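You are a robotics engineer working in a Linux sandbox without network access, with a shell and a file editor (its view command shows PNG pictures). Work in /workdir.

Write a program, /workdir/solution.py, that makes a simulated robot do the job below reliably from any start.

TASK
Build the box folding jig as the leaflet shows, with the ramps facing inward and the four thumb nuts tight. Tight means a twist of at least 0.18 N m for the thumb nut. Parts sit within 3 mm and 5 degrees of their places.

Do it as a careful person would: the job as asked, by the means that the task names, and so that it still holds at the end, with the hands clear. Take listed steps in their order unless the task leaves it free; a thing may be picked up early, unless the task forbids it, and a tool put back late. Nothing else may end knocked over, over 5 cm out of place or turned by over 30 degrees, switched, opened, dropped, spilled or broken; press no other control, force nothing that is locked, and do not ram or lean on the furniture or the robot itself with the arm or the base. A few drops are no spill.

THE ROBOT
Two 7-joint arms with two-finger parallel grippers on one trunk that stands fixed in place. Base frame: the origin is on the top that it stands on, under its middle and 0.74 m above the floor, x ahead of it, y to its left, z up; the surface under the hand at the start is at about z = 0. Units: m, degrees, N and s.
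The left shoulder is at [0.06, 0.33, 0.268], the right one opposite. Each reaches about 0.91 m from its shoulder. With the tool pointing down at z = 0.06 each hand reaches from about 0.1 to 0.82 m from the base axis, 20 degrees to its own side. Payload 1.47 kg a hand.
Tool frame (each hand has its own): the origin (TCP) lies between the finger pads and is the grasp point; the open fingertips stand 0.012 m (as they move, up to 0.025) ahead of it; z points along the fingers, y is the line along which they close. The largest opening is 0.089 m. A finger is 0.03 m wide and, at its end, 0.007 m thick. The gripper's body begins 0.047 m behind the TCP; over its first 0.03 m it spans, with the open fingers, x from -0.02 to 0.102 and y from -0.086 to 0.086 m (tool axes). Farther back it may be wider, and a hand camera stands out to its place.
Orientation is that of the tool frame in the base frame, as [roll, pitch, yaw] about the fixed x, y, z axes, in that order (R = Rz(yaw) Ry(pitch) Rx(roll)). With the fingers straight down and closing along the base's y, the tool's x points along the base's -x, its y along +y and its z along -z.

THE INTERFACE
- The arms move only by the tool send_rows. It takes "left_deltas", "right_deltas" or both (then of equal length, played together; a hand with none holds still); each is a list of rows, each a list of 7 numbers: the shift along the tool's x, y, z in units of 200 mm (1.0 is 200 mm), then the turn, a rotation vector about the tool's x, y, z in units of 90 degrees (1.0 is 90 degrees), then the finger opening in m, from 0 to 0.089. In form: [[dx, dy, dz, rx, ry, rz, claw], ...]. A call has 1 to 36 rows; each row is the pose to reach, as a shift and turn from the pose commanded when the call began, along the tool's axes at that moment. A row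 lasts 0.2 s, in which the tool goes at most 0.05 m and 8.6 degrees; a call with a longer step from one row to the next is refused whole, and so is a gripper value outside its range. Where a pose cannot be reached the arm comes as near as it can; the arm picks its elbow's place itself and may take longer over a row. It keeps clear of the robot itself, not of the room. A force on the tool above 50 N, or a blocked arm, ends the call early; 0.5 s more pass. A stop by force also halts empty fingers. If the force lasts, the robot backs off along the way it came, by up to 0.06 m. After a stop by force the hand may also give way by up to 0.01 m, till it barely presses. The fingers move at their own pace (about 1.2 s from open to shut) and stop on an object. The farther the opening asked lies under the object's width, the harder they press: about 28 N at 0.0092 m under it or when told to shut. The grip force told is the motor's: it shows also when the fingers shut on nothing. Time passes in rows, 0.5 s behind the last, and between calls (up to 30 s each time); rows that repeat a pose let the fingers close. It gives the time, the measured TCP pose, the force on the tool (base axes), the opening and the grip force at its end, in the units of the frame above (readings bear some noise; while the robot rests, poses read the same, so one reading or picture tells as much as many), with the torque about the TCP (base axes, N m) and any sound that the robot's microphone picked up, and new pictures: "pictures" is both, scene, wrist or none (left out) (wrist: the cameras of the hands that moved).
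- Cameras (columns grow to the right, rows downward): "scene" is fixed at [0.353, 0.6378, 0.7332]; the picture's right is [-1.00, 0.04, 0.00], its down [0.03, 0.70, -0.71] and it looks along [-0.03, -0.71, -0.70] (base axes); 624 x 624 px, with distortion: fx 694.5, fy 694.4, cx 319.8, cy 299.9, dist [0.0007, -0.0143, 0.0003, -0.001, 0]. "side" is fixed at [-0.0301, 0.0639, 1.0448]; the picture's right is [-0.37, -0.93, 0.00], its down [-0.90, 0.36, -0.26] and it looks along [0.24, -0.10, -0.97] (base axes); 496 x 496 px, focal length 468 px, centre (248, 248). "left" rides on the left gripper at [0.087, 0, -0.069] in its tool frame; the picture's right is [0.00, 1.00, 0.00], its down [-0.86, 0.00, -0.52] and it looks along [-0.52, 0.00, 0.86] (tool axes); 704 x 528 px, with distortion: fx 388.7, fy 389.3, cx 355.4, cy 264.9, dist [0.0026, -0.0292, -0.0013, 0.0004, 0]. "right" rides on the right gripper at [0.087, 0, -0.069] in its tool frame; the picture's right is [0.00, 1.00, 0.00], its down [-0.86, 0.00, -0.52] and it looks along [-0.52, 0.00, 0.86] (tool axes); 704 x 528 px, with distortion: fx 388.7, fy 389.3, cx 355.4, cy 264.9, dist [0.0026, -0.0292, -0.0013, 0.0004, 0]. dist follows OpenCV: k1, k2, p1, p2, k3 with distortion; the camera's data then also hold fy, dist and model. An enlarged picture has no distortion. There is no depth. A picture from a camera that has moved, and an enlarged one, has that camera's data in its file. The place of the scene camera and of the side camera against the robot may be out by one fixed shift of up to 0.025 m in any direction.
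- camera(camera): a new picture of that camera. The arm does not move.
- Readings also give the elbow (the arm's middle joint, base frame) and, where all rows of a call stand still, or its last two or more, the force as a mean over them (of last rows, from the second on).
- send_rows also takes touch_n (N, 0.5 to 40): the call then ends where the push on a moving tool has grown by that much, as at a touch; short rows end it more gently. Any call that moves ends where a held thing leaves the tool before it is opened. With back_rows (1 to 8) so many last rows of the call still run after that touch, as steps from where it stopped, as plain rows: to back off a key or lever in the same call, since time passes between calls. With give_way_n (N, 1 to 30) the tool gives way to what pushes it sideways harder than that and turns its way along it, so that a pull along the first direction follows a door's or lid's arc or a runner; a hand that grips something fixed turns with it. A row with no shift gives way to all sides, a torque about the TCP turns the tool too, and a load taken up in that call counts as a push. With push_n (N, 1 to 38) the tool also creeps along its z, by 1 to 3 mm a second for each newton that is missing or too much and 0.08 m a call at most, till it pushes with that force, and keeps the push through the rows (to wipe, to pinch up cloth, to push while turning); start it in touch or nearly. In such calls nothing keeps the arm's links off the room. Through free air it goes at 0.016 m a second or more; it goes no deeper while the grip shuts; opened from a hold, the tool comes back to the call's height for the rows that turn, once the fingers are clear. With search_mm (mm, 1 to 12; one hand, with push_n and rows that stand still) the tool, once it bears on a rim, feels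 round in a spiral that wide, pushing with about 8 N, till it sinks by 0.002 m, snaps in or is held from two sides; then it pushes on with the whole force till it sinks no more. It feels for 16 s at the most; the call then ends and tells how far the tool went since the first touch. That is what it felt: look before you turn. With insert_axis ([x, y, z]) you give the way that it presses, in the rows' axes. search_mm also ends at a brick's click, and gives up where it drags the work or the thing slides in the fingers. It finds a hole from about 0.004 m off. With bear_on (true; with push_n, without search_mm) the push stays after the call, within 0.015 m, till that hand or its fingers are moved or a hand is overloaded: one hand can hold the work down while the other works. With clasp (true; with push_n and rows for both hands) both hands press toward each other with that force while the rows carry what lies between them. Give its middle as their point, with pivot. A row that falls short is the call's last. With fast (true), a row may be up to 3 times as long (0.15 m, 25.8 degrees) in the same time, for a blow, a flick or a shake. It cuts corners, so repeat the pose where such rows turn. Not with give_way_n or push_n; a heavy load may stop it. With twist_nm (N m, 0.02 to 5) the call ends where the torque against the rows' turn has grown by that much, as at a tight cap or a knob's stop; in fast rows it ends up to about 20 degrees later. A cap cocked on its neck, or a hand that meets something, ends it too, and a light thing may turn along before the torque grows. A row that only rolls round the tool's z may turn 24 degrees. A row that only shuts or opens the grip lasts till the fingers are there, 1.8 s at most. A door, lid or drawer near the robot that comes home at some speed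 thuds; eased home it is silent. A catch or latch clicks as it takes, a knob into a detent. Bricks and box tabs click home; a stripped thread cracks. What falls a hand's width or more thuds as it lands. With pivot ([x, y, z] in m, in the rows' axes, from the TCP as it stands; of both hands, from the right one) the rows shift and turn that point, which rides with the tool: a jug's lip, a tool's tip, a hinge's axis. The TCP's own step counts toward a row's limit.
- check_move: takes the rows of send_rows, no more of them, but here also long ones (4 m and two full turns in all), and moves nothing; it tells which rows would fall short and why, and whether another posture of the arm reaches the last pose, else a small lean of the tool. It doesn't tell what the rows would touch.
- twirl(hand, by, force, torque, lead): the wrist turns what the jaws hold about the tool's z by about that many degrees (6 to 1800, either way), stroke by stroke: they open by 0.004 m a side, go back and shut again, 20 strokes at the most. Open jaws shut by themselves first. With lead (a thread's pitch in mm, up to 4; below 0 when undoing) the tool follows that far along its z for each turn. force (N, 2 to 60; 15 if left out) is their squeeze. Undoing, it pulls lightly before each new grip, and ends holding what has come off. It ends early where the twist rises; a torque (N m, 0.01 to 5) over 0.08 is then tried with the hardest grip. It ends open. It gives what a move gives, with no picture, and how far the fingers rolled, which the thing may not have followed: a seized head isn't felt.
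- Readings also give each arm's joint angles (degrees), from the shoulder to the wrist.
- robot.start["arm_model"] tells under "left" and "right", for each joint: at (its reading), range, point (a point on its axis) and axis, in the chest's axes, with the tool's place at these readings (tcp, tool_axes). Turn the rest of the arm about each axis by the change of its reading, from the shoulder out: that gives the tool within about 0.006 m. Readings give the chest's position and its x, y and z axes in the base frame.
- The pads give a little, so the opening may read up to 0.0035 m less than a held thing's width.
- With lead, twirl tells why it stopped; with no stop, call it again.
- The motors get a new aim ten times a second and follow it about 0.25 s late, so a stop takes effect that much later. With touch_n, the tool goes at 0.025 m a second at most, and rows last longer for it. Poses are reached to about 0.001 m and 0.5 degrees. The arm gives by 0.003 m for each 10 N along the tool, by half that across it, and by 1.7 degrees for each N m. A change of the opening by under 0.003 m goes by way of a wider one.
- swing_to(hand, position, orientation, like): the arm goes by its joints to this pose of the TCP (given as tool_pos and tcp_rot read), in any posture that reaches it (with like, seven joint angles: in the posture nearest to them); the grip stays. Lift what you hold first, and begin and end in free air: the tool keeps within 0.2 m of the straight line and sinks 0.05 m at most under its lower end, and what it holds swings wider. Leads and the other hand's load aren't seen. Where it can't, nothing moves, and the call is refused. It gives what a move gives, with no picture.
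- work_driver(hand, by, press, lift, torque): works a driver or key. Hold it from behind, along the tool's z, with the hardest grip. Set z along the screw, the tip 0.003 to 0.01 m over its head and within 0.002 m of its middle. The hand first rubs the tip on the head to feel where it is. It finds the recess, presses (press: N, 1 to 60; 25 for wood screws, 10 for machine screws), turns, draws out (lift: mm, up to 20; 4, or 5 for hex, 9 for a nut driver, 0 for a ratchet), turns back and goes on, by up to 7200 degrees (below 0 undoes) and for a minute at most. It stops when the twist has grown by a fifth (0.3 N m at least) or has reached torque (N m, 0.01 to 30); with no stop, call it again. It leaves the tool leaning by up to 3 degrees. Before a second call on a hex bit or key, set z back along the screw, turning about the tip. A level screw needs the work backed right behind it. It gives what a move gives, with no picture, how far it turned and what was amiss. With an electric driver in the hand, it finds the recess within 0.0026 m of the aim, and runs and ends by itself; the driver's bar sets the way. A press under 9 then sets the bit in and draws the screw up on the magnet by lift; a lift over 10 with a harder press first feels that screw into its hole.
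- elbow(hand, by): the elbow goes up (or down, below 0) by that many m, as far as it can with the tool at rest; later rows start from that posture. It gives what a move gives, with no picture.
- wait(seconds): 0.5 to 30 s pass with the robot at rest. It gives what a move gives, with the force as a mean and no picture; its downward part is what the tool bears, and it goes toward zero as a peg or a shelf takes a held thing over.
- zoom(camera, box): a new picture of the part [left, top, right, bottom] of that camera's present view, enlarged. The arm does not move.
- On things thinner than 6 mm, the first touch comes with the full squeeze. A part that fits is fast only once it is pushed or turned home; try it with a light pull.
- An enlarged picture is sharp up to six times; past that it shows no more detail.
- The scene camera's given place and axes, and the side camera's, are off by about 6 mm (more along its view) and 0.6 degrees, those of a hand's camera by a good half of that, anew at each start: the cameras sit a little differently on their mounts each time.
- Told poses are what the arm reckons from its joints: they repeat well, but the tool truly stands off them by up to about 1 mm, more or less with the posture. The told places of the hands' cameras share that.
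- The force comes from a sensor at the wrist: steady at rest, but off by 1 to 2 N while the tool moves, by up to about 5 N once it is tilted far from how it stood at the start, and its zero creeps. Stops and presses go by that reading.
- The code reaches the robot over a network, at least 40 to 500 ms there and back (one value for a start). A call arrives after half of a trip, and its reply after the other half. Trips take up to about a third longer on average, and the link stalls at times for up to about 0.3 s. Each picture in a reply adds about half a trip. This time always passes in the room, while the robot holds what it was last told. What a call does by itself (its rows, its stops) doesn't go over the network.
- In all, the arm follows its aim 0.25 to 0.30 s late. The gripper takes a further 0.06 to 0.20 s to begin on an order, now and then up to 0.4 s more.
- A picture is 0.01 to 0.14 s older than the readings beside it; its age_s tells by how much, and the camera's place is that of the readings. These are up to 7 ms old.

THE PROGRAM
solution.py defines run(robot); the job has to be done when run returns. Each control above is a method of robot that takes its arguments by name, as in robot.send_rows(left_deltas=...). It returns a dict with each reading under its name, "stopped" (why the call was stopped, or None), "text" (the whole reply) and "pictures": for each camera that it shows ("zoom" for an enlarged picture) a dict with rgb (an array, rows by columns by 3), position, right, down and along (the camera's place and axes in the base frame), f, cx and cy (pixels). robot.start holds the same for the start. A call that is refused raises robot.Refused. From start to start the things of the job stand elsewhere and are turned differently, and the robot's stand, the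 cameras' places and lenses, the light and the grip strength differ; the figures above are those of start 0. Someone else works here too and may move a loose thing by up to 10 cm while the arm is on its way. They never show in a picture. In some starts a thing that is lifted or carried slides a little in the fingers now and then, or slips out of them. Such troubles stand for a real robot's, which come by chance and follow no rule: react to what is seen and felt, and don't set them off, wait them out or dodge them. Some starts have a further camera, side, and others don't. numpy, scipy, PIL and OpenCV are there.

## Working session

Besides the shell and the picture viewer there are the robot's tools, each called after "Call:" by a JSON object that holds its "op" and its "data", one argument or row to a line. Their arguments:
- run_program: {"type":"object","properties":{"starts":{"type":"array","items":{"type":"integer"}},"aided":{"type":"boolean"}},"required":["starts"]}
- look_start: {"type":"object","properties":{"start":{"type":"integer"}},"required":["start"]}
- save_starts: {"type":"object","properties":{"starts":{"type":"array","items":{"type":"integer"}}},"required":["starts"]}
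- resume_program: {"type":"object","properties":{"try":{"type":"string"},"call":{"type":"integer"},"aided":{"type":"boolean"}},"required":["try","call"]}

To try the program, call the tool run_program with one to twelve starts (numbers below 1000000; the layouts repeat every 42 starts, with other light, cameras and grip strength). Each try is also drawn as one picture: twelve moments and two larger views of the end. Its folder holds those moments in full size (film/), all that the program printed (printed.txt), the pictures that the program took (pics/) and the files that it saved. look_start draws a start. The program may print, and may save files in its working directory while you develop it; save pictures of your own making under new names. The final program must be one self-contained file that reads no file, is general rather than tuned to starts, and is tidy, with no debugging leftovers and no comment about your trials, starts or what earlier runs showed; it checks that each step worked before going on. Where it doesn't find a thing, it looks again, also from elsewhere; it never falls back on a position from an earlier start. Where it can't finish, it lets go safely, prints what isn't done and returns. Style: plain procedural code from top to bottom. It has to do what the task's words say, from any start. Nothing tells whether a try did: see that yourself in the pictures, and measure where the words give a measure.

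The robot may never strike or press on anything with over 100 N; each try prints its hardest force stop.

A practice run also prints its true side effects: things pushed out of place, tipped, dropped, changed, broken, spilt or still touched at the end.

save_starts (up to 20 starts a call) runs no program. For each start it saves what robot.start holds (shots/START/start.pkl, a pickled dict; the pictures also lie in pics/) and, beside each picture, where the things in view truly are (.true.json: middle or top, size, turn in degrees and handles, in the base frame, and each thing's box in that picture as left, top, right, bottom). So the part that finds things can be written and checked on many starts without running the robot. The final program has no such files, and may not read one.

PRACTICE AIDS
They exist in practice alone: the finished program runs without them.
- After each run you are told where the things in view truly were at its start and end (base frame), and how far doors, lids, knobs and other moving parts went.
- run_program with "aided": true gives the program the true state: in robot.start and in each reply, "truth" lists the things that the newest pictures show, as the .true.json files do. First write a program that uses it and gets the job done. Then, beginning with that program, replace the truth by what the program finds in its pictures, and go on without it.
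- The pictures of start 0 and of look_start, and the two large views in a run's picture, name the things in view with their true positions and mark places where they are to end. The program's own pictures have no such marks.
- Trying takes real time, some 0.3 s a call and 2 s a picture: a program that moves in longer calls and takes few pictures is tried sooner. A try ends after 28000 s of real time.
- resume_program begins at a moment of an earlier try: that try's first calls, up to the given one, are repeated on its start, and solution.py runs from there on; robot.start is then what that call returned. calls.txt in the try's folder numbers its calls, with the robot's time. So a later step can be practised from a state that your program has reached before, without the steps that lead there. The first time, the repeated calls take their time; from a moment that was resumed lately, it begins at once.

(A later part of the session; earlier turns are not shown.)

```bash
cd /workdir && ls -la && cat src/1_shapes.py
```

```text
total 112
drwxr-xr-x  9 agent agent  4096 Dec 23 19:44 .
drwxr-xr-x 22 root  root   4096 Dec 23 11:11 ..
drwxr-xr-x  2 agent agent  4096 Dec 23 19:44 __pycache__
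drwxr-xr-x  2 agent agent  4096 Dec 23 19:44 dev
-rwxr-xr-x  1 agent agent   234 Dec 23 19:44 mk.sh
-rw-r--r--  1 agent agent   521 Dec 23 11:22 mont.py
drwxr-xr-x  2 agent agent  4096 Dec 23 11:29 pics
-rw-r--r--  1 agent agent   274 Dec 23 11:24 pk2png.py
drwxr-xr-x 14 agent agent  4096 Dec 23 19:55 runs
drwxr-xr-x 48 agent agent  4096 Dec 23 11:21 shots
-rw-r--r--  1 agent agent 26455 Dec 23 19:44 solution.py
drwxr-xr-x  2 agent agent  4096 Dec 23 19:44 src
drwxr-xr-x  3 agent agent  4096 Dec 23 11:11 start0
-rw-r--r--  1 agent agent   805 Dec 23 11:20 tab.py
-rw-r--r--  1 agent agent 26383 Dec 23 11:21 tab.txt
"""Builds the box folding jig: long fences, short fences, corner clamps, thumb nuts.

Lengths are in millimetres and angles in degrees. A pose is a 4 x 4 matrix.
"""
from itertools import product
from types import SimpleNamespace

import cv2
import numpy as np
from scipy.optimize import least_squares
from scipy.spatial import ConvexHull
from scipy.spatial.transform import Rotation

HANDS = ("left", "right")
OTHER = {"left": "right", "right": "left"}
PARTS = {"long fence": 2, "short fence": 2, "clamp": 4, "nut": 4}
CORNERS = ((1, 1), (-1, 1), (-1, -1), (1, -1))

DECK = 28.0
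PIN_TOP = 42.0
CLAMP_SEAT = 44.0
NUT_SEAT = 56.0
STUD_TOP = 72.0
THREAD_PITCH = 1.25
NUT_TORQUE = 0.26

CAMERA_IN_TOOL = np.array([87.0, 0.0, -69.0])
CAMERA_LEAN = 31.0
PARK_POSTURE = np.array([-40.0, -35.0, 0.0, 125.0, 0.0, 90.0, 0.0])
MOST_CALLS = 1500


class GiveUp(Exception):
    """The job cannot be finished."""


# ---------------------------------------------------------------- poses

def frame(shift=(0, 0, 0), turn=(0, 0, 0)):
    pose = np.eye(4)
    pose[:3, :3] = cv2.Rodrigues(np.radians(np.asarray(turn, float)))[0]
    pose[:3, 3] = shift
    return pose


def spin(angle):
    return frame(turn=(0, 0, angle))


def raised(pose, height):
    return frame((0, 0, height)) @ pose


def inverse(pose):
    return np.linalg.inv(pose)


def apply(pose, points):
    return np.asarray(points, float) @ pose[:3, :3].T + pose[:3, 3]


def difference(start, end):
    """Shift and turn that lead from one pose to another, in the axes of the first."""
    step = inverse(start) @ end
    return np.r_[step[:3, 3], Rotation.from_matrix(step[:3, :3]).as_rotvec(degrees=True)]


def apart(start, end):
    step = difference(start, end)
    return np.linalg.norm(step[:3]), np.linalg.norm(step[3:])


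def tilt_of(pose):
    return np.degrees(np.arccos(np.clip(pose[2, 2], -1, 1)))


def yaw_of(pose):
    return np.degrees(np.arctan2(pose[1, 0], pose[0, 0]))


def unit(vectors):
    return vectors / (np.linalg.norm(vectors, axis=-1, keepdims=True) + 1e-12)


POINT_DOWN = frame(turn=(180, 0, 0))


# ---------------------------------------------------------------- shapes

def solid(corners):
    """A convex body as its corners and its bounding planes."""
    corners = np.array(corners, float)
    return corners, np.unique(ConvexHull(corners).equations.round(6) + 0.0, axis=0)


def block(x_span, y_span, z_span):
    return solid(list(product(x_span, y_span, z_span)))


def drum(x, y, radius, z_span, sides=12):
    return solid([(x + radius * np.cos(a), y + radius * np.sin(a), z)
                  for a in np.arange(sides) * 2 * np.pi / sides for z in z_span])


def placed(solids, pose):
    return [(apply(pose, corners), planes @ inverse(pose)) for corners, planes in solids]


def edge(*corners, step=2.5):
    """Points along a chain of straight edges, each followed by its direction."""
    rows = []
    for start, end in zip(np.array(corners[:-1], float), np.array(corners[1:], float)):
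        count = max(2, int(np.linalg.norm(end - start) / step) - 1)
        rows += [np.r_[start + (end - start) * (k + 1) / (count + 1), unit(end - start)]
                 for k in range(count)]
    return np.array(rows)


def outline(corners, z, step=2.5):
    return edge(*[(x, y, z) for x, y in [*corners, corners[0]]], step=step)


def ring(x, y, z, radius, count):
    a = np.arange(count) * 2 * np.pi / count
    return np.c_[x + radius * np.cos(a), y + radius * np.sin(a), np.full(count, z),
                 -np.sin(a), np.cos(a), np.zeros(count)]


def shape(solids, edges, posts=(), roughness=0.12):
    """Posts are upright cylinders (x, y, radius, foot, top) whose outline depends on the view."""
    corners = np.vstack([body[0] for body in solids])
    middle = (corners.min(0) + corners.max(0)) / 2
    return SimpleNamespace(solids=solids, edges=np.vstack(edges), posts=posts, corners=corners,
                           middle=middle, roughness=roughness)


def fence_shape(half, height):
    """Origin under the middle of the foot; the ramp faces -y."""
    body = half - 19
    profile = [(15, 16), (15, height), (-1, height), (-15, height - 15), (-15, 16)]
    edges = [outline([(half * sx, 15 * sy) for sx, sy in CORNERS], 0, 3.5)]
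    edges += [edge((-body, y, z), (body, y, z), step=3.5) for y, z in profile[1:4]]
    for end in (-1, 1):
        edges.append(edge(*[(end * body, y, z) for y, z in profile + profile[:1]]))
        edges.append(edge((end * body, -15, 16), (end * half, -15, 16),
                          (end * half, 15, 16), (end * body, 15, 16)))
        edges += [edge((end * half, y, 0), (end * half, y, 16)) for y in (-15, 15)]
        edges.append(ring(end * (half - 10), 0, 16, 4.75, 16))
    return shape([block((-half, half), (-15, 15), (0, 16)),
                  solid([(x, y, z) for x in (-body, body)
                         for y, z in profile[1:4] + [(-15, 0), (15, 0)]])], edges)


def clamp_shape():
    """Origin under the hole; the arms run along -x and -y."""
    plan = [(12, 12), (-42, 12), (-42, -12), (-12, -12), (-12, -42), (12, -42)]
    edges = [outline(plan, 0), outline(plan, 12), ring(0, 0, 12, 4.85, 20)]
    edges += [edge((x, y, 0), (x, y, 12)) for x, y in plan]
    return shape([block((-42, 12), (-12, 12), (0, 12)), block((-12, 12), (-42, 12), (0, 12))], edges)


def nut_shape():
    edges = [ring(0, 0, 0, 14.65, 79), ring(0, 0, 14, 14.65, 79), ring(0, 0, 14, 4.15, 28)]
    return shape([drum(0, 0, 14.65, (0, 14), 36)], edges, [(0, 0, 14.9, 0, 14)], roughness=0.4)


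def base_shape():
    """Origin on the table under the middle; x runs along the long fences."""
    solids = [block((-130, 130), (-110, 110), (0, DECK - 0.7))]
    edges = [outline([(130 * sx, 110 * sy) for sx, sy in CORNERS], DECK - 0.7, 6),
             outline([(80 * sx, 60 * sy) for sx, sy in CORNERS], DECK + 1.2, 3)]
    posts = []
    for sx, sy in CORNERS:
        for x, y in ((65 * sx, 78 * sy), (98 * sx, 45 * sy)):
            solids.append(drum(x, y, 4, (DECK, PIN_TOP), 6))
            edges.append(ring(x, y, PIN_TOP, 2.8, 8))
        x, y = 101 * sx, 81 * sy
        solids += [drum(x, y, 12, (DECK, CLAMP_SEAT)), drum(x, y, 3.9, (CLAMP_SEAT, STUD_TOP), 8)]
        edges += [ring(x, y, CLAMP_SEAT, 11.9, 16), ring(x, y, STUD_TOP, 3, 10)]
        posts.append((x, y, 3.95, CLAMP_SEAT + 4, STUD_TOP - 2))
    return shape(solids, edges, posts, roughness=0.2)


SHAPES = {"long fence": fence_shape(75, 52), "short fence": fence_shape(55, 44),
          "clamp": clamp_shape(), "nut": nut_shape(), "base": base_shape()}

SEATS = {
    "long fence": [frame((0, 78, DECK)), frame((0, -78, DECK), (0, 0, 180))],
    "short fence": [frame((98, 0, DECK), (0, 0, -90)), frame((-98, 0, DECK), (0, 0, 90))],
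    "clamp": [frame((101 * sx, 81 * sy, CLAMP_SEAT), (0, 0, 90 * k))
              for k, (sx, sy) in enumerate(CORNERS)],
    "nut": [frame((101 * sx, 81 * sy, NUT_SEAT)) for sx, sy in CORNERS],
}

TRUNK = [block((-70, 82), (-34, 34), (45, 95)), drum(15, 0, 52, (0, 60)),
         solid([(x + dx, dy, z) for x, z in ((20, 60), (-110, 760))
                for dx, dy in product((-22, 22), repeat=2)])]
TRUNK += [drum(60, y, radius, (0, top)) for y in (-330, 330) for radius, top in ((66, 14), (46, 200))]


def fingertip_lead(opening):
    """How far the fingertips stand ahead of the TCP; the fingers swing on 55 mm links."""
    return np.sqrt(55 ** 2 - (opening / 2 - 9) ** 2) - 30


FINGER_PROFILE = ((0, 7), (6, 7), (12, 11), (21, 11), (30, 12), (38, 16), (47, 24), (56, 34), (70, 42))


def finger_points(opening):
    """Points on both fingers and their links, in the tool frame."""
    return np.array([(x, side * (opening / 2 + share * thick), fingertip_lead(opening) - back)
                     for side in (-1, 1) for back, thick in FINGER_PROFILE
                     for share in (0, 1) for x in (-15, -5, 5, 15)])


HAND_BALLS = np.array([(0, y, -66, 21) for y in (-48, -24, 0, 24, 48)]
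                      + [(0, y, z, 39) for y in (-16, 16) for z in (-100, -125)]
                      + [(0, 0, z, 44) for z in (-155, -185, -215, -245, -270)]
                      + [(89, 0, -76, 24), (68, 0, -98, 20), (46, 0, -115, 20)], float)
```

```bash
cd /workdir && cat src/2_motion.py && cat mk.sh && cat dev/guard.py && cat dev/collect.py
```

```text
# ---------------------------------------------------------------- the arms and their room

def read_arm(start, hand):
    model = start["arm_model"][hand]
    chest = 1000 * np.array(start["chest position"])
    tool = frame(1000 * np.array(model["tcp"]) + chest)
    tool[:3, :3] = Rotation.from_matrix(np.array(model["tool_axes"]).T).as_matrix()
    axes = unit(np.array(model["axis"], float))
    limits = np.array(model["range"], float)
    return SimpleNamespace(at=np.array(model["at"]), low=limits[:, 0] + 3, high=limits[:, 1] - 3,
                           points=1000 * np.array(model["point"]) + chest, axes=axes, tool=tool,
                           skews=np.array([np.cross(np.eye(3), axis) for axis in axes]))


def arm_at(arm, postures):
    """Tool poses, joint points and joint axes for a batch of postures."""
    angles = np.radians(np.atleast_2d(postures) - arm.at)[..., None, None]
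    turns = np.eye(3) + np.sin(angles) * arm.skews + (1 - np.cos(angles)) * (arm.skews @ arm.skews)
    links = np.tile(np.eye(4), (len(angles), 7, 1, 1))
    links[..., :3, :3] = turns
    links[..., :3, 3] = arm.points - np.einsum("njab,jb->nja", turns, arm.points)
    for joint in range(1, 7):
        links[:, joint] = links[:, joint - 1] @ links[:, joint]
    points = np.einsum("njab,jb->nja", links[..., :3, :3], arm.points) + links[..., :3, 3]
    return links[:, 6] @ arm.tool, points, np.einsum("njab,jb->nja", links[..., :3, :3], arm.axes)


def solve_arm(arm, targets, seeds, rounds=14, free_wrist=0):
    """Postures near the seeds that put the tool at the targets, and which of them do."""
    targets, postures = np.array(targets), np.array(seeds, float)
    for turn in range(rounds):
        tools, points, axes = arm_at(arm, postures)
        twist = Rotation.from_matrix(targets[:, :3, :3] @ tools[:, :3, :3].transpose(0, 2, 1))
        error = np.c_[targets[:, :3, 3] - tools[:, :3, 3], 250 * twist.as_rotvec()]
        levers = np.concatenate([np.cross(axes, tools[:, None, :3, 3] - points), 250 * axes], axis=2)
        damping = (25 + 0.02 * (error ** 2).sum(1))[:, None, None] * np.eye(6)
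        for _ in range(2):
            pull = np.linalg.solve(levers.transpose(0, 2, 1) @ levers + damping, error[..., None])
            step = np.degrees(levers @ pull)[..., 0]
            levers[((postures <= arm.low) & (step < 0)) | ((postures >= arm.high) & (step > 0))] = 0
        postures += step * np.minimum(1, 25 / (np.abs(step).max(1, keepdims=True) + 1e-9))
        if turn < free_wrist:
            rest = np.degrees((twist.as_rotvec() * axes[:, 6]).sum(1))
            postures[:, 6] = (postures[:, 6] + 0.6 * rest + 180) % 360 - 180
        postures = np.clip(postures, arm.low, arm.high)
    return postures, np.linalg.norm(error, axis=1) < 1


def arm_balls(arm, postures):
    """Centres and radii of balls that cover the arm: 8 up to the elbow, 6 of the forearm, the hand."""
    tools, points, axes = arm_at(arm, postures)
    shoulder, upper, elbow, wrist = (points[:, joint] for joint in (1, 2, 3, 4))
    forearm = axes[:, 4] * np.sign(((elbow - wrist) * axes[:, 4]).sum(1, keepdims=True))
    centres = [shoulder - [0, 0, drop] for drop in (200, 130, 65, 0)]
    centres += [shoulder + share * (upper - shoulder) for share in (0.25, 0.5, 0.75)] + [elbow]
    centres += [wrist + back * forearm for back in (290, 230, 170, 115, 60, 0)]
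    hand = np.einsum("nab,kb->nka", tools[:, :3, :3], HAND_BALLS[:, :3]) + tools[:, None, :3, 3]
    radii = np.r_[48, 48, 58, 72, 62, 55, 58, 72, 58, 48, 48, 48, 55, 62, HAND_BALLS[:, 3]]
    return np.concatenate([np.stack(centres, axis=1), hand], axis=1), radii


def gap_to(solids, points, radii=0.0):
    """Least distance from the solids for each batch of points or balls, counted up to 40 mm."""
    radii = np.broadcast_to(radii, points.shape[1:2])
    low, high = points.min(1) - radii.max() - 40, points.max(1) + radii.max() + 40
    gaps = np.full(len(points), 40.0)
    for corners, planes in solids:
        near = ((low < corners.max(0)) & (high > corners.min(0))).all(1)
        if near.any():
            distance = (points[near] @ planes[:, :3].T + planes[:, 3]).max(2) - radii
            gaps[near] = np.minimum(gaps[near], distance.min(1))
    return gaps


def spread(poses, points):
    poses = np.asarray(poses)
    return np.einsum("nab,kb->nka", poses[:, :3, :3], points) + poses[:, None, :3, 3]


def pose_of(job, part):
    if part.hand:
        return tool_pose(job, part.hand) @ part.pose
    return part.pose if part.seat is None else job.base @ part.pose


def obstacles(job, without=None):
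    solids = TRUNK + job.walls + job.leaflet + job.boards
    if job.base is not None:
        solids = solids + placed(SHAPES["base"].solids, job.base)
    for part in job.parts:
        if part is not without:
            solids = solids + placed(SHAPES[part.kind].solids, pose_of(job, part))
    return solids


def held_by(job, hand):
    return next((part for part in job.parts if part.hand == hand), None)


def ball_gap(first, first_radii, second, second_radii):
    distance = np.linalg.norm(first[:, :, None] - second[:, None], axis=3)
    return (distance - first_radii[:, None] - second_radii).min((1, 2))


def arm_gap(job, hand, postures, solids, other_posture):
    """Room between the arm (without its fingers) and the solids, itself and the other arm."""
    centres, radii = arm_balls(job.arms[hand], postures)
    gaps = [gap_to(solids, centres[:, 6:], radii[6:]), (centres[:, 4:, 2] - radii[4:]).min(1),
            ball_gap(centres[:, 12:], radii[12:], centres[:, :6], radii[:6]) + 12]
    if other_posture is not None:
        other, _ = arm_balls(job.arms[OTHER[hand]], other_posture)
        gaps.append(ball_gap(centres[:, 4:], radii[4:], other, radii))
    return np.min(gaps, axis=0)


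def strain(arm, postures):
    """How awkward postures are: near the joints' limits, twisted, or stretched out."""
    room = np.minimum(postures - arm.low, arm.high - postures)
    return ((np.clip(1 - room / 18, 0, 1) ** 2).sum(1) * 2 + np.abs(postures[:, [2, 4]]).sum(1) / 70
            + np.clip((55 - postures[:, 3]) / 12, 0, None))


def reach_options(job, hand, entries, ends, solids, other_posture=PARK_POSTURE):
    """For each pair of poses: cost and entry posture of the best way to go straight between them."""
    arm, count = job.arms[hand], len(entries)
    if not count:
        return np.zeros(0), np.zeros((0, 7))
    entries, ends = np.array(entries), np.array(ends)
    offset = entries[:, :3, 3] - 200 * entries[:, :3, 2] - arm.points[0]
    bearing = np.degrees(np.arctan2(offset[:, 1], offset[:, 0])) * arm.axes[0, 2]
    styles = np.array([(0, -10, 0, 125, 0, 60, 0), (-45, -10, 50, 135, 10, 55, 0),
                       (45, -10, -50, 135, -10, 55, 0), (-95, 45, 105, 160, -65, 50, 0),
                       (95, 45, -105, 160, 65, 50, 0), (0, 20, 0, 165, 140, 10, 0),
                       (0, 20, 0, 165, -140, 10, 0)], float)
    seeds = np.tile(styles, (count, 1, 1))
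    seeds[..., 0] += bearing[:, None]
    first, good = solve_arm(arm, entries.repeat(len(styles), 0), seeds.reshape(-1, 7), 28, 12)
    last, arrives = solve_arm(arm, ends.repeat(len(styles), 0), first, 9)
    good &= arrives & (np.abs(last - first).max(1) < 50)
    costs = np.full(len(good), np.inf)
    if good.any():
        gap = np.minimum(arm_gap(job, hand, first[good], solids, other_posture),
                         arm_gap(job, hand, last[good], solids, other_posture))
        cost = (np.maximum(strain(arm, first[good]), strain(arm, last[good]))
                + np.abs(first[good] - posture_of(job, hand)).max(1) / 150
                + 4 * np.clip(1 - gap / 30, 0, 1) ** 2)
        costs[good] = np.where(gap > 4, cost, np.inf)
    for refused_hand, posture in job.refused:
        if refused_hand == hand:
            costs[np.abs(first - posture).max(1) < 12] += 30
    best = costs.reshape(count, -1).argmin(1) + np.arange(count) * len(styles)
    return costs[best], first[best]


# ---------------------------------------------------------------- moving

def call(job, name, **arguments):
    job.calls += 1
    if job.calls == MOST_CALLS:
        raise GiveUp("too many attempts were needed")
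    reply = getattr(job.robot, name)(**arguments)
    if "left_tool_pos" in reply:
        job.reading = reply
    return reply


def tool_pose(job, hand):
    pose = frame(1000 * np.array(job.reading[hand + "_tool_pos"]))
    pose[:3, :3] = Rotation.from_euler("xyz", job.reading[hand + "_tcp_rot"], degrees=True).as_matrix()
    return pose


def posture_of(job, hand):
    return np.array(job.reading[hand + "_joint angles"], float)


def opening_of(job, hand):
    return 1000 * job.reading[hand + "_width"]


def send(job, hand, steps, **options):
    """Plays shifts and turns from the present aim and keeps track of the new aim."""
    rows = [[*(np.asarray(step) / [200, 200, 200, 90, 90, 90]).tolist(), float(job.claw[hand]) / 1000]
            for step in steps]
    reply = call(job, "send_rows", **{hand + "_deltas": rows}, **options)
    job.aim[hand] = job.aim[hand] @ frame(steps[-1][:3], steps[-1][3:])
    shift, turn = apart(job.aim[hand], tool_pose(job, hand))
    arrived = not reply["stopped"] and shift < 3 and turn < 2
    if not arrived or "push_n" in options:
        job.aim[hand] = tool_pose(job, hand)
    return arrived


def glide(job, hand, target, stride=25.0, **options):
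    """Moves the tool straight to a pose and tells whether it got there."""
    whole = difference(job.aim[hand], target)
    count = np.ceil(max(np.linalg.norm(whole[:3]) / stride, np.linalg.norm(whole[3:]) / 7))
    count = int(np.clip(count, 1, 35))
    return send(job, hand, [whole * min(1, (k + 1) / count) for k in range(count + 1)], **options)


def set_claw(job, hand, opening):
    job.claw[hand] = np.clip(opening, 0, 89)
    send(job, hand, np.zeros((2, 6)))


def between(start, end):
    count = int(np.abs(end - start).max() / 3) + 2
    return np.linspace(start, end, count)


def swing_gap(job, hand, postures, solids, other_posture):
    """Room around the whole arm, its fingers and its load, at each posture."""
    points = finger_points(opening_of(job, hand))[::3]
    load = held_by(job, hand)
    if load:
        points = np.vstack([points, apply(load.pose, SHAPES[load.kind].edges[::4, :3])])
    points = spread(arm_at(job.arms[hand], postures)[0], points)
    return np.min([gap_to(solids, points), points[..., 2].min(1),
                   arm_gap(job, hand, postures, solids, other_posture)], axis=0)


def routes(job, hand, goal, other_posture):
    """Yields chains of postures that lead clear of everything to the goal, plain ones first."""
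    arm, start = job.arms[hand], posture_of(job, hand)
    solids = obstacles(job, held_by(job, hand))
    ends = np.array([start, goal])
    margin = min(18, swing_gap(job, hand, ends, solids, other_posture).min() - 1.5)
    tools = arm_at(arm, ends)[0]
    chains = [[]]
    for shift in ((0, 0, 60), (0, 0, 140), (-70, 0, 100), (70, 0, 100), (0, 0, 230)):
        (up, over), _ = solve_arm(arm, frame(shift) @ tools, ends)
        chains += [[up], [over], [up, over]]
    for bearing in ((start[0] + goal[0]) / 2, start[0], goal[0], 0):
        middle = np.r_[bearing, PARK_POSTURE[1:6], (start[6] + goal[6]) / 2]
        chains += [[middle]] + [[chain[0], middle, chain[1]] for chain in chains[3:16:3]]
    for chain in chains:
        stops = [start, *chain, goal]
        if all(swing_gap(job, hand, between(a, b), solids, other_posture).min() >= margin
               for a, b in zip(stops, stops[1:])):
            yield stops


def legs(arm, start, end, depth=0):
    """Cuts a swing into pieces in which the tool stays near the straight line."""
    path = arm_at(arm, np.linspace(start, end, 9))[0][:, :3, 3]
    bow = np.linalg.norm(path - np.linspace(path[0], path[-1], 9), axis=1).max()
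    sag = min(path[0, 2], path[-1, 2]) - path[:, 2].min()
    if depth >= 3 or (bow < 90 and sag < 25 and np.abs(end - start)[:6].max() < 100):
        return [end]
    middle = (start + end) / 2
    return legs(arm, start, middle, depth + 1) + legs(arm, middle, end, depth + 1)


def swing(job, hand, posture, pose=None):
    pose = arm_at(job.arms[hand], posture)[0][0] if pose is None else pose
    try:
        reply = call(job, "swing_to", hand=hand, position=(pose[:3, 3] / 1000).tolist(), like=posture.tolist(),
                     orientation=Rotation.from_matrix(pose[:3, :3]).as_euler("xyz", degrees=True).tolist())
    except job.robot.Refused:
        return False
    arrived = not reply["stopped"] and apart(pose, tool_pose(job, hand))[0] < 4
    job.aim[hand] = pose if arrived else tool_pose(job, hand)
    return arrived


def has_slipped(job, hand):
    part = held_by(job, hand)
    return part is not None and opening_of(job, hand) < 9


def travel(job, hand, goal, pose=None, clear_other=True):
    """Takes the arm through free air to a posture; the other arm makes way if it has to."""
    other = OTHER[hand]
    if clear_other:
        mine, radii = arm_balls(job.arms[hand], between(posture_of(job, hand), goal))
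        theirs, _ = arm_balls(job.arms[other], posture_of(job, other))
        if ball_gap(mine, radii, theirs[:, 5:], radii[5:]).min() < 90:
            park(job, other)
    for skip in range(3):
        found = [stops for _, stops in zip(range(1 + 2 * skip), routes(job, hand, goal, posture_of(job, other)))]
        if not found:
            break
        stops = found[-1]
        way = [leg for a, b in zip(stops, stops[1:]) for leg in legs(job.arms[hand], a, b)]
        if all(swing(job, hand, leg) for leg in way[:-1]) and swing(job, hand, goal, pose):
            return True
        if has_slipped(job, hand) or job.reading["stopped"]:
            return False
    job.refused.append((hand, goal))
    return False


def park(job, hand):
    now = posture_of(job, hand)
    goal = np.r_[PARK_POSTURE[:6], np.clip(now[6], -150, 150)]
    return np.abs(now - goal).max() < 12 or travel(job, hand, goal, clear_other=False)


def go_and_face(job, hands, point, distance, leans=(8, 20), bearings=range(0, 360, 30)):
    """Points a hand's camera at a point from above and returns that hand, or None."""
    sight = frame(CAMERA_IN_TOOL, (0, -CAMERA_LEAN, 0)) @ frame((0, 0, distance))
    poses = [frame(point, (0, 0, bearing)) @ POINT_DOWN @ frame(turn=(0, -lean, 0)) @ inverse(sight)
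             for lean in leans for bearing in bearings]
    choices = []
    for hand in hands:
        costs, postures = reach_options(job, hand, poses, poses, obstacles(job, held_by(job, hand)))
        costs += np.repeat(np.arange(len(leans)), len(bearings))
        choices += [(cost, hand, posture, pose) for cost, posture, pose in zip(costs, postures, poses) if cost < 20]
    for _, hand, posture, pose in sorted(choices, key=lambda choice: choice[0])[:3]:
        if travel(job, hand, posture, pose):
            return hand
    return None


def begin(robot):
    job = SimpleNamespace(robot=robot, reading=robot.start, calls=0, base=None, parts=[], walls=[],
                          leaflet=[], boards=[], refused=[], casts={})
    job.arms = {hand: read_arm(robot.start, hand) for hand in HANDS}
    job.aim = {hand: tool_pose(job, hand) for hand in HANDS}
    job.claw = {hand: 89.0 for hand in HANDS}
    job.mounts = {hand: np.eye(4) for hand in HANDS}
    return job
#!/bin/bash
# mk.sh limit extra...
L=$1; shift
cat src/*.py > solution.py; sed "s/LIMIT_S/$L/" dev/guard.py >> solution.py; for f in "$@"; do cat $f >> solution.py; done
python3 -m py_compile solution.py; grep -n "while " solution.py


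# ---- dev only
import time as _time, pickle as _pickle, signal as _signal
_T0=_time.time(); _LIMIT=LIMIT_S
_call=call
def call(job,name,**a):
    if _time.time()-_T0>_LIMIT: raise SystemExit('dev time budget')
    t=_time.time()
    try: r=_call(job,name,**a)
    except job.robot.Refused as e:
        print('#%d REFUSED'%job.calls,name,np.round(a.get('position',0),3),np.round(a.get('like',0)),str(e)[:200]); raise
    hand=a.get('hand') or ('left' if 'left_deltas' in a else 'right')
    if name in('camera','zoom'):
        c=dict(list(r['pictures'].values())[0]); c['rgb']=cv2.imencode('.jpg',c['rgb'],[1,97,cv2.IMWRITE_JPEG_SAMPLING_FACTOR,cv2.IMWRITE_JPEG_SAMPLING_FACTOR_444])[1]
        _pickle.dump(dict(pic=c,args=a,truth=r.get('truth'),job={k:({x:y for x,y in v.items() if x not in('pictures','truth')} if k=='reading' else v) for k,v in vars(job).items() if k!='robot'}),open('v%04d.pkl'%job.calls,'wb'))
        print('#%d %s %s [%.1f/%d]'%(job.calls,name,a['camera'],_time.time()-t,_time.time()-_T0))
    elif hand+'_tool_pos' in r:
        extra=[l[:150] for l in r['text'].split('\n') if not l.startswith(('time','left_','right_','chest','left j','right j'))]
        off=' off %d'%np.abs(np.array(a['like'])-r[hand+'_joint angles']).max() if 'like' in a else ''
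        print('#%d %s %s t=%s'%(job.calls,name,hand,r['time']),np.round(np.array(r[hand+'_tool_pos'])*1000,1).tolist(),r[hand+'_tcp_rot'],'q',np.round(r[hand+'_joint angles']).astype(int).tolist(),off,'F',r[hand+'_ft_force'],'Tz',r[hand+'_ft_torque'][2],'w',r[hand+'_width'],extra or '','[%.1f/%d]'%(_time.time()-t,_time.time()-_T0))
    return r
def run(robot):
    job=begin(robot)
    for hand in HANDS:
        glide(job,hand,raised(job.aim[hand],max(0,340-job.aim[hand][2,3])),45)
    job.walls=[block((680,900),(-1200,1200),(0,1200)),block((-500,900),(660,800),(0,1200))]
    job.leaflet=[block((200,900),(-1200,1200),(0,280))]
    for hand,pts in(('left',[(500,-30),(220,-30),(260,380),(500,330)]),('right',[(500,-300),(260,-280),(480,-600),(170,-580)])):
        for x,y in pts:
            if go_and_face(job,[hand],(x,y,0),470): call(job,'camera',camera=hand)
            else: print('cannot face',x,y)
    T={t['name']:t for t in robot.start['truth']}
    b=np.array(T['jig base']['centre'])*1000; lf=np.array(T['jig leaflet']['centre'])*1000
    job.leaflet=[solid([(lf[0]+x,lf[1]+y,z) for x,z in((-100,0),(100,0),(70,268),(100,268)) for y in(-215,215)])]
    for hand in('right','left'):
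        poses=[frame((b[0],b[1],190),(0,0,a))@POINT_DOWN for a in range(0,360,30)]
        c,q=reach_options(job,hand,poses,poses,obstacles(job))
        for w in(-120,0,120)[::1 if posture_of(job,hand)[6]<0 else -1]:
            k=np.argmin(c+abs(q[:,6]-w)/10)
            if travel(job,hand,q[k],poses[k]): call(job,'camera',camera=hand)
```

```bash
cd /workdir && cat dev/fake.py && cat mont.py && cat pk2png.py && ls runs runs/010_start4 dev && nproc && free -g && python3 -c "import cv2,numpy,scipy;print(cv2.__version__,numpy.__version__,scipy.__version__)"; python3 -c "import mujoco" ; python3 -c "import numba"; which gcc g++ cc
```

```text
import sys,pickle,json,glob,time,numpy as np
sys.path.insert(0,'.'); import solution as S
from scipy.spatial.transform import Rotation as R
class Fake:
    class Refused(Exception): pass
    def __init__(s,n):
        s.start=pickle.load(open(f'shots/{n}/start.pkl','rb')); T={}
        for f in glob.glob(f'shots/{n}/pics/*.true.json'):
            for t in json.load(open(f))['things']: T[t['name'],tuple(t['centre'])]=t
        s.start['truth']=list(T.values()); s.r={k:v for k,v in s.start.items() if k!='pictures'}; s.r['text']='time'; s.arms={h:S.read_arm(s.start,h) for h in S.HANDS}
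    def put(s,h,T,q):
        q,ok=S.solve_arm(s.arms[h],[T],[q],30); T=S.arm_at(s.arms[h],q)[0][0]
        s.r=dict(s.r); s.r[h+'_tool_pos']=T[:3,3]/1000; s.r[h+'_tcp_rot']=R.from_matrix(T[:3,:3]).as_euler('xyz',degrees=True).round(1).tolist(); s.r[h+'_joint angles']=q[0]; return s.r
    def T(s,p,o):
        T=S.frame(np.array(p)*1000); T[:3,:3]=R.from_euler('xyz',o,degrees=True).as_matrix(); return T
    def swing_to(s,hand,position,orientation,like): return s.put(hand,s.T(position,orientation),like)
    def send_rows(s,**a):
        h='left' if 'left_deltas' in a else 'right'; r=np.array(a[h+'_deltas'][-1]); s.r[h+'_width']=r[6] or .03
        return s.put(h,s.T(s.r[h+'_tool_pos'],s.r[h+'_tcp_rot'])@S.frame(r[:3]*200,r[3:6]*90),s.r[h+'_joint angles'])
    def camera(s,camera): return {'pictures':{camera:{'rgb':np.zeros((8,8,3),np.uint8)}}}
if __name__=='__main__': S.run(Fake(int(sys.argv[1])))
import sys
from PIL import Image
# mont.py out cols width files...
out,cols,w=sys.argv[1],int(sys.argv[2]),int(sys.argv[3]); fs=sys.argv[4:]
ims=[]
for f in fs:
    rot=f.endswith('@'); im=Image.open(f.rstrip('@')).convert('RGB')
    if rot: im=im.rotate(180)
    im.thumbnail((w,w*3//4)) if im.width>=w or im.height>=w*3//4 else None
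    ims.append(im)
h=max(i.height for i in ims); rows=(len(ims)+cols-1)//cols
W=Image.new('RGB',(cols*w,rows*h))
for i,im in enumerate(ims): W.paste(im,(i%cols*w,i//cols*h))
W.save(out)
import sys,pickle,glob,os
from PIL import Image
d=sys.argv[1]
os.makedirs(d+'/png',exist_ok=True)
for f in glob.glob(d+'/*.pkl'):
    r=pickle.load(open(f,'rb'))
    for k,c in r['pictures'].items(): Image.fromarray(c['rgb']).save(d+'/png/'+os.path.basename(f)[:-4]+'.png')
dev:
collect.py
colours.py
fake.py
guard.py
lib0.py
measure.py
ortho.py

runs:
002_start1
005_start0
006_start32
007_start32
008_start32
009_start32
010_start11
010_start17
010_start29
010_start35
010_start37
010_start4

runs/010_start4:
calls.txt
film
film.png
pics
printed.txt
solution.py
v0004.pkl
v0006.pkl
v0008.pkl
v0010.pkl
v0013.pkl
v0015.pkl
v0017.pkl
v0019.pkl
v0022.pkl
v0024.pkl
v0026.pkl
v0030.pkl
v0032.pkl
v0034.pkl
2
               total        used        free      shared  buff/cache   available
Mem:               3           0           3           0           0           3
Swap:              0           0           0
4.12.0 2.3.5 1.16.1Traceback (most recent call last):
  File "<string>", line 1, in <module>
    import numba
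ModuleNotFoundError: No module named 'numba'
which: no gcc in (/usr/local/sbin:/usr/local/bin:/usr/sbin:/usr/bin:/sbin:/bin)
which: no g++ in (/usr/local/sbin:/usr/local/bin:/usr/sbin:/usr/bin:/sbin:/bin)
which: no cc in (/usr/local/sbin:/usr/local/bin:/usr/sbin:/usr/bin:/sbin:/bin)
```

```bash
cd /workdir && cat > /tmp/m1.py <<'EOF'
import pickle,glob,cv2,numpy as np,sys
def load(f):
    d=pickle.load(open(f,'rb')); d['pic']['rgb']=cv2.imdecode(d['pic']['rgb'],1); return d
for s in (4,29):
    fs=sorted(glob.glob(f'runs/010_start{s}/v*.pkl'))
    ims=[cv2.resize(load(f)['pic']['rgb'],(440,330),interpolation=cv2.INTER_AREA) for f in fs]
    while len(ims)%4: ims.append(np.zeros_like(ims[0]))
    M=np.vstack([np.hstack(ims[i:i+4]) for i in range(0,len(ims),4)])
    cv2.imwrite(f'/tmp/sv{s}.png',M[...,::-1])
d=load(fs[0]); print({k:v for k,v in d['pic'].items() if k!='rgb'}); print(d['truth'][:3])
EOF
python3 /tmp/m1.py
```

```text
{'position': array([ 0.4688, -0.0876,  0.4654]), 'right': array([-0.8649,  0.5019,  0.0039]), 'down': array([0.4975, 0.8562, 0.1393]), 'along': array([ 0.0666,  0.1224, -0.9902]), 'f': 388.7, 'cx': 355.4, 'cy': 264.9, 'fy': 389.3, 'dist': array([ 0.0026, -0.0292, -0.0013,  0.0004,  0.    ]), 'model': 'radial', 'age_s': 0.033}
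[{'name': 'jig base', 'centre': [0.348, 0.13, 0.036], 'size': [0.26, 0.22, 0.072], 'yaw': -90.0, 'tilt': 0, 'foot_top_z': [0.0, 0.072]}, {'name': 'long fence', 'centre': [0.548, 0.481, 0.015], 'size': [0.15, 0.03, 0.052], 'yaw': -83.0, 'tilt': 90, 'foot_top_z': [0.0, 0.03]}, {'name': 'short fence', 'centre': [0.402, 0.385, 0.03], 'size': [0.11, 0.03, 0.044], 'yaw': -90.0, 'tilt': 0, 'foot_top_z': [0.008, 0.052]}]
```

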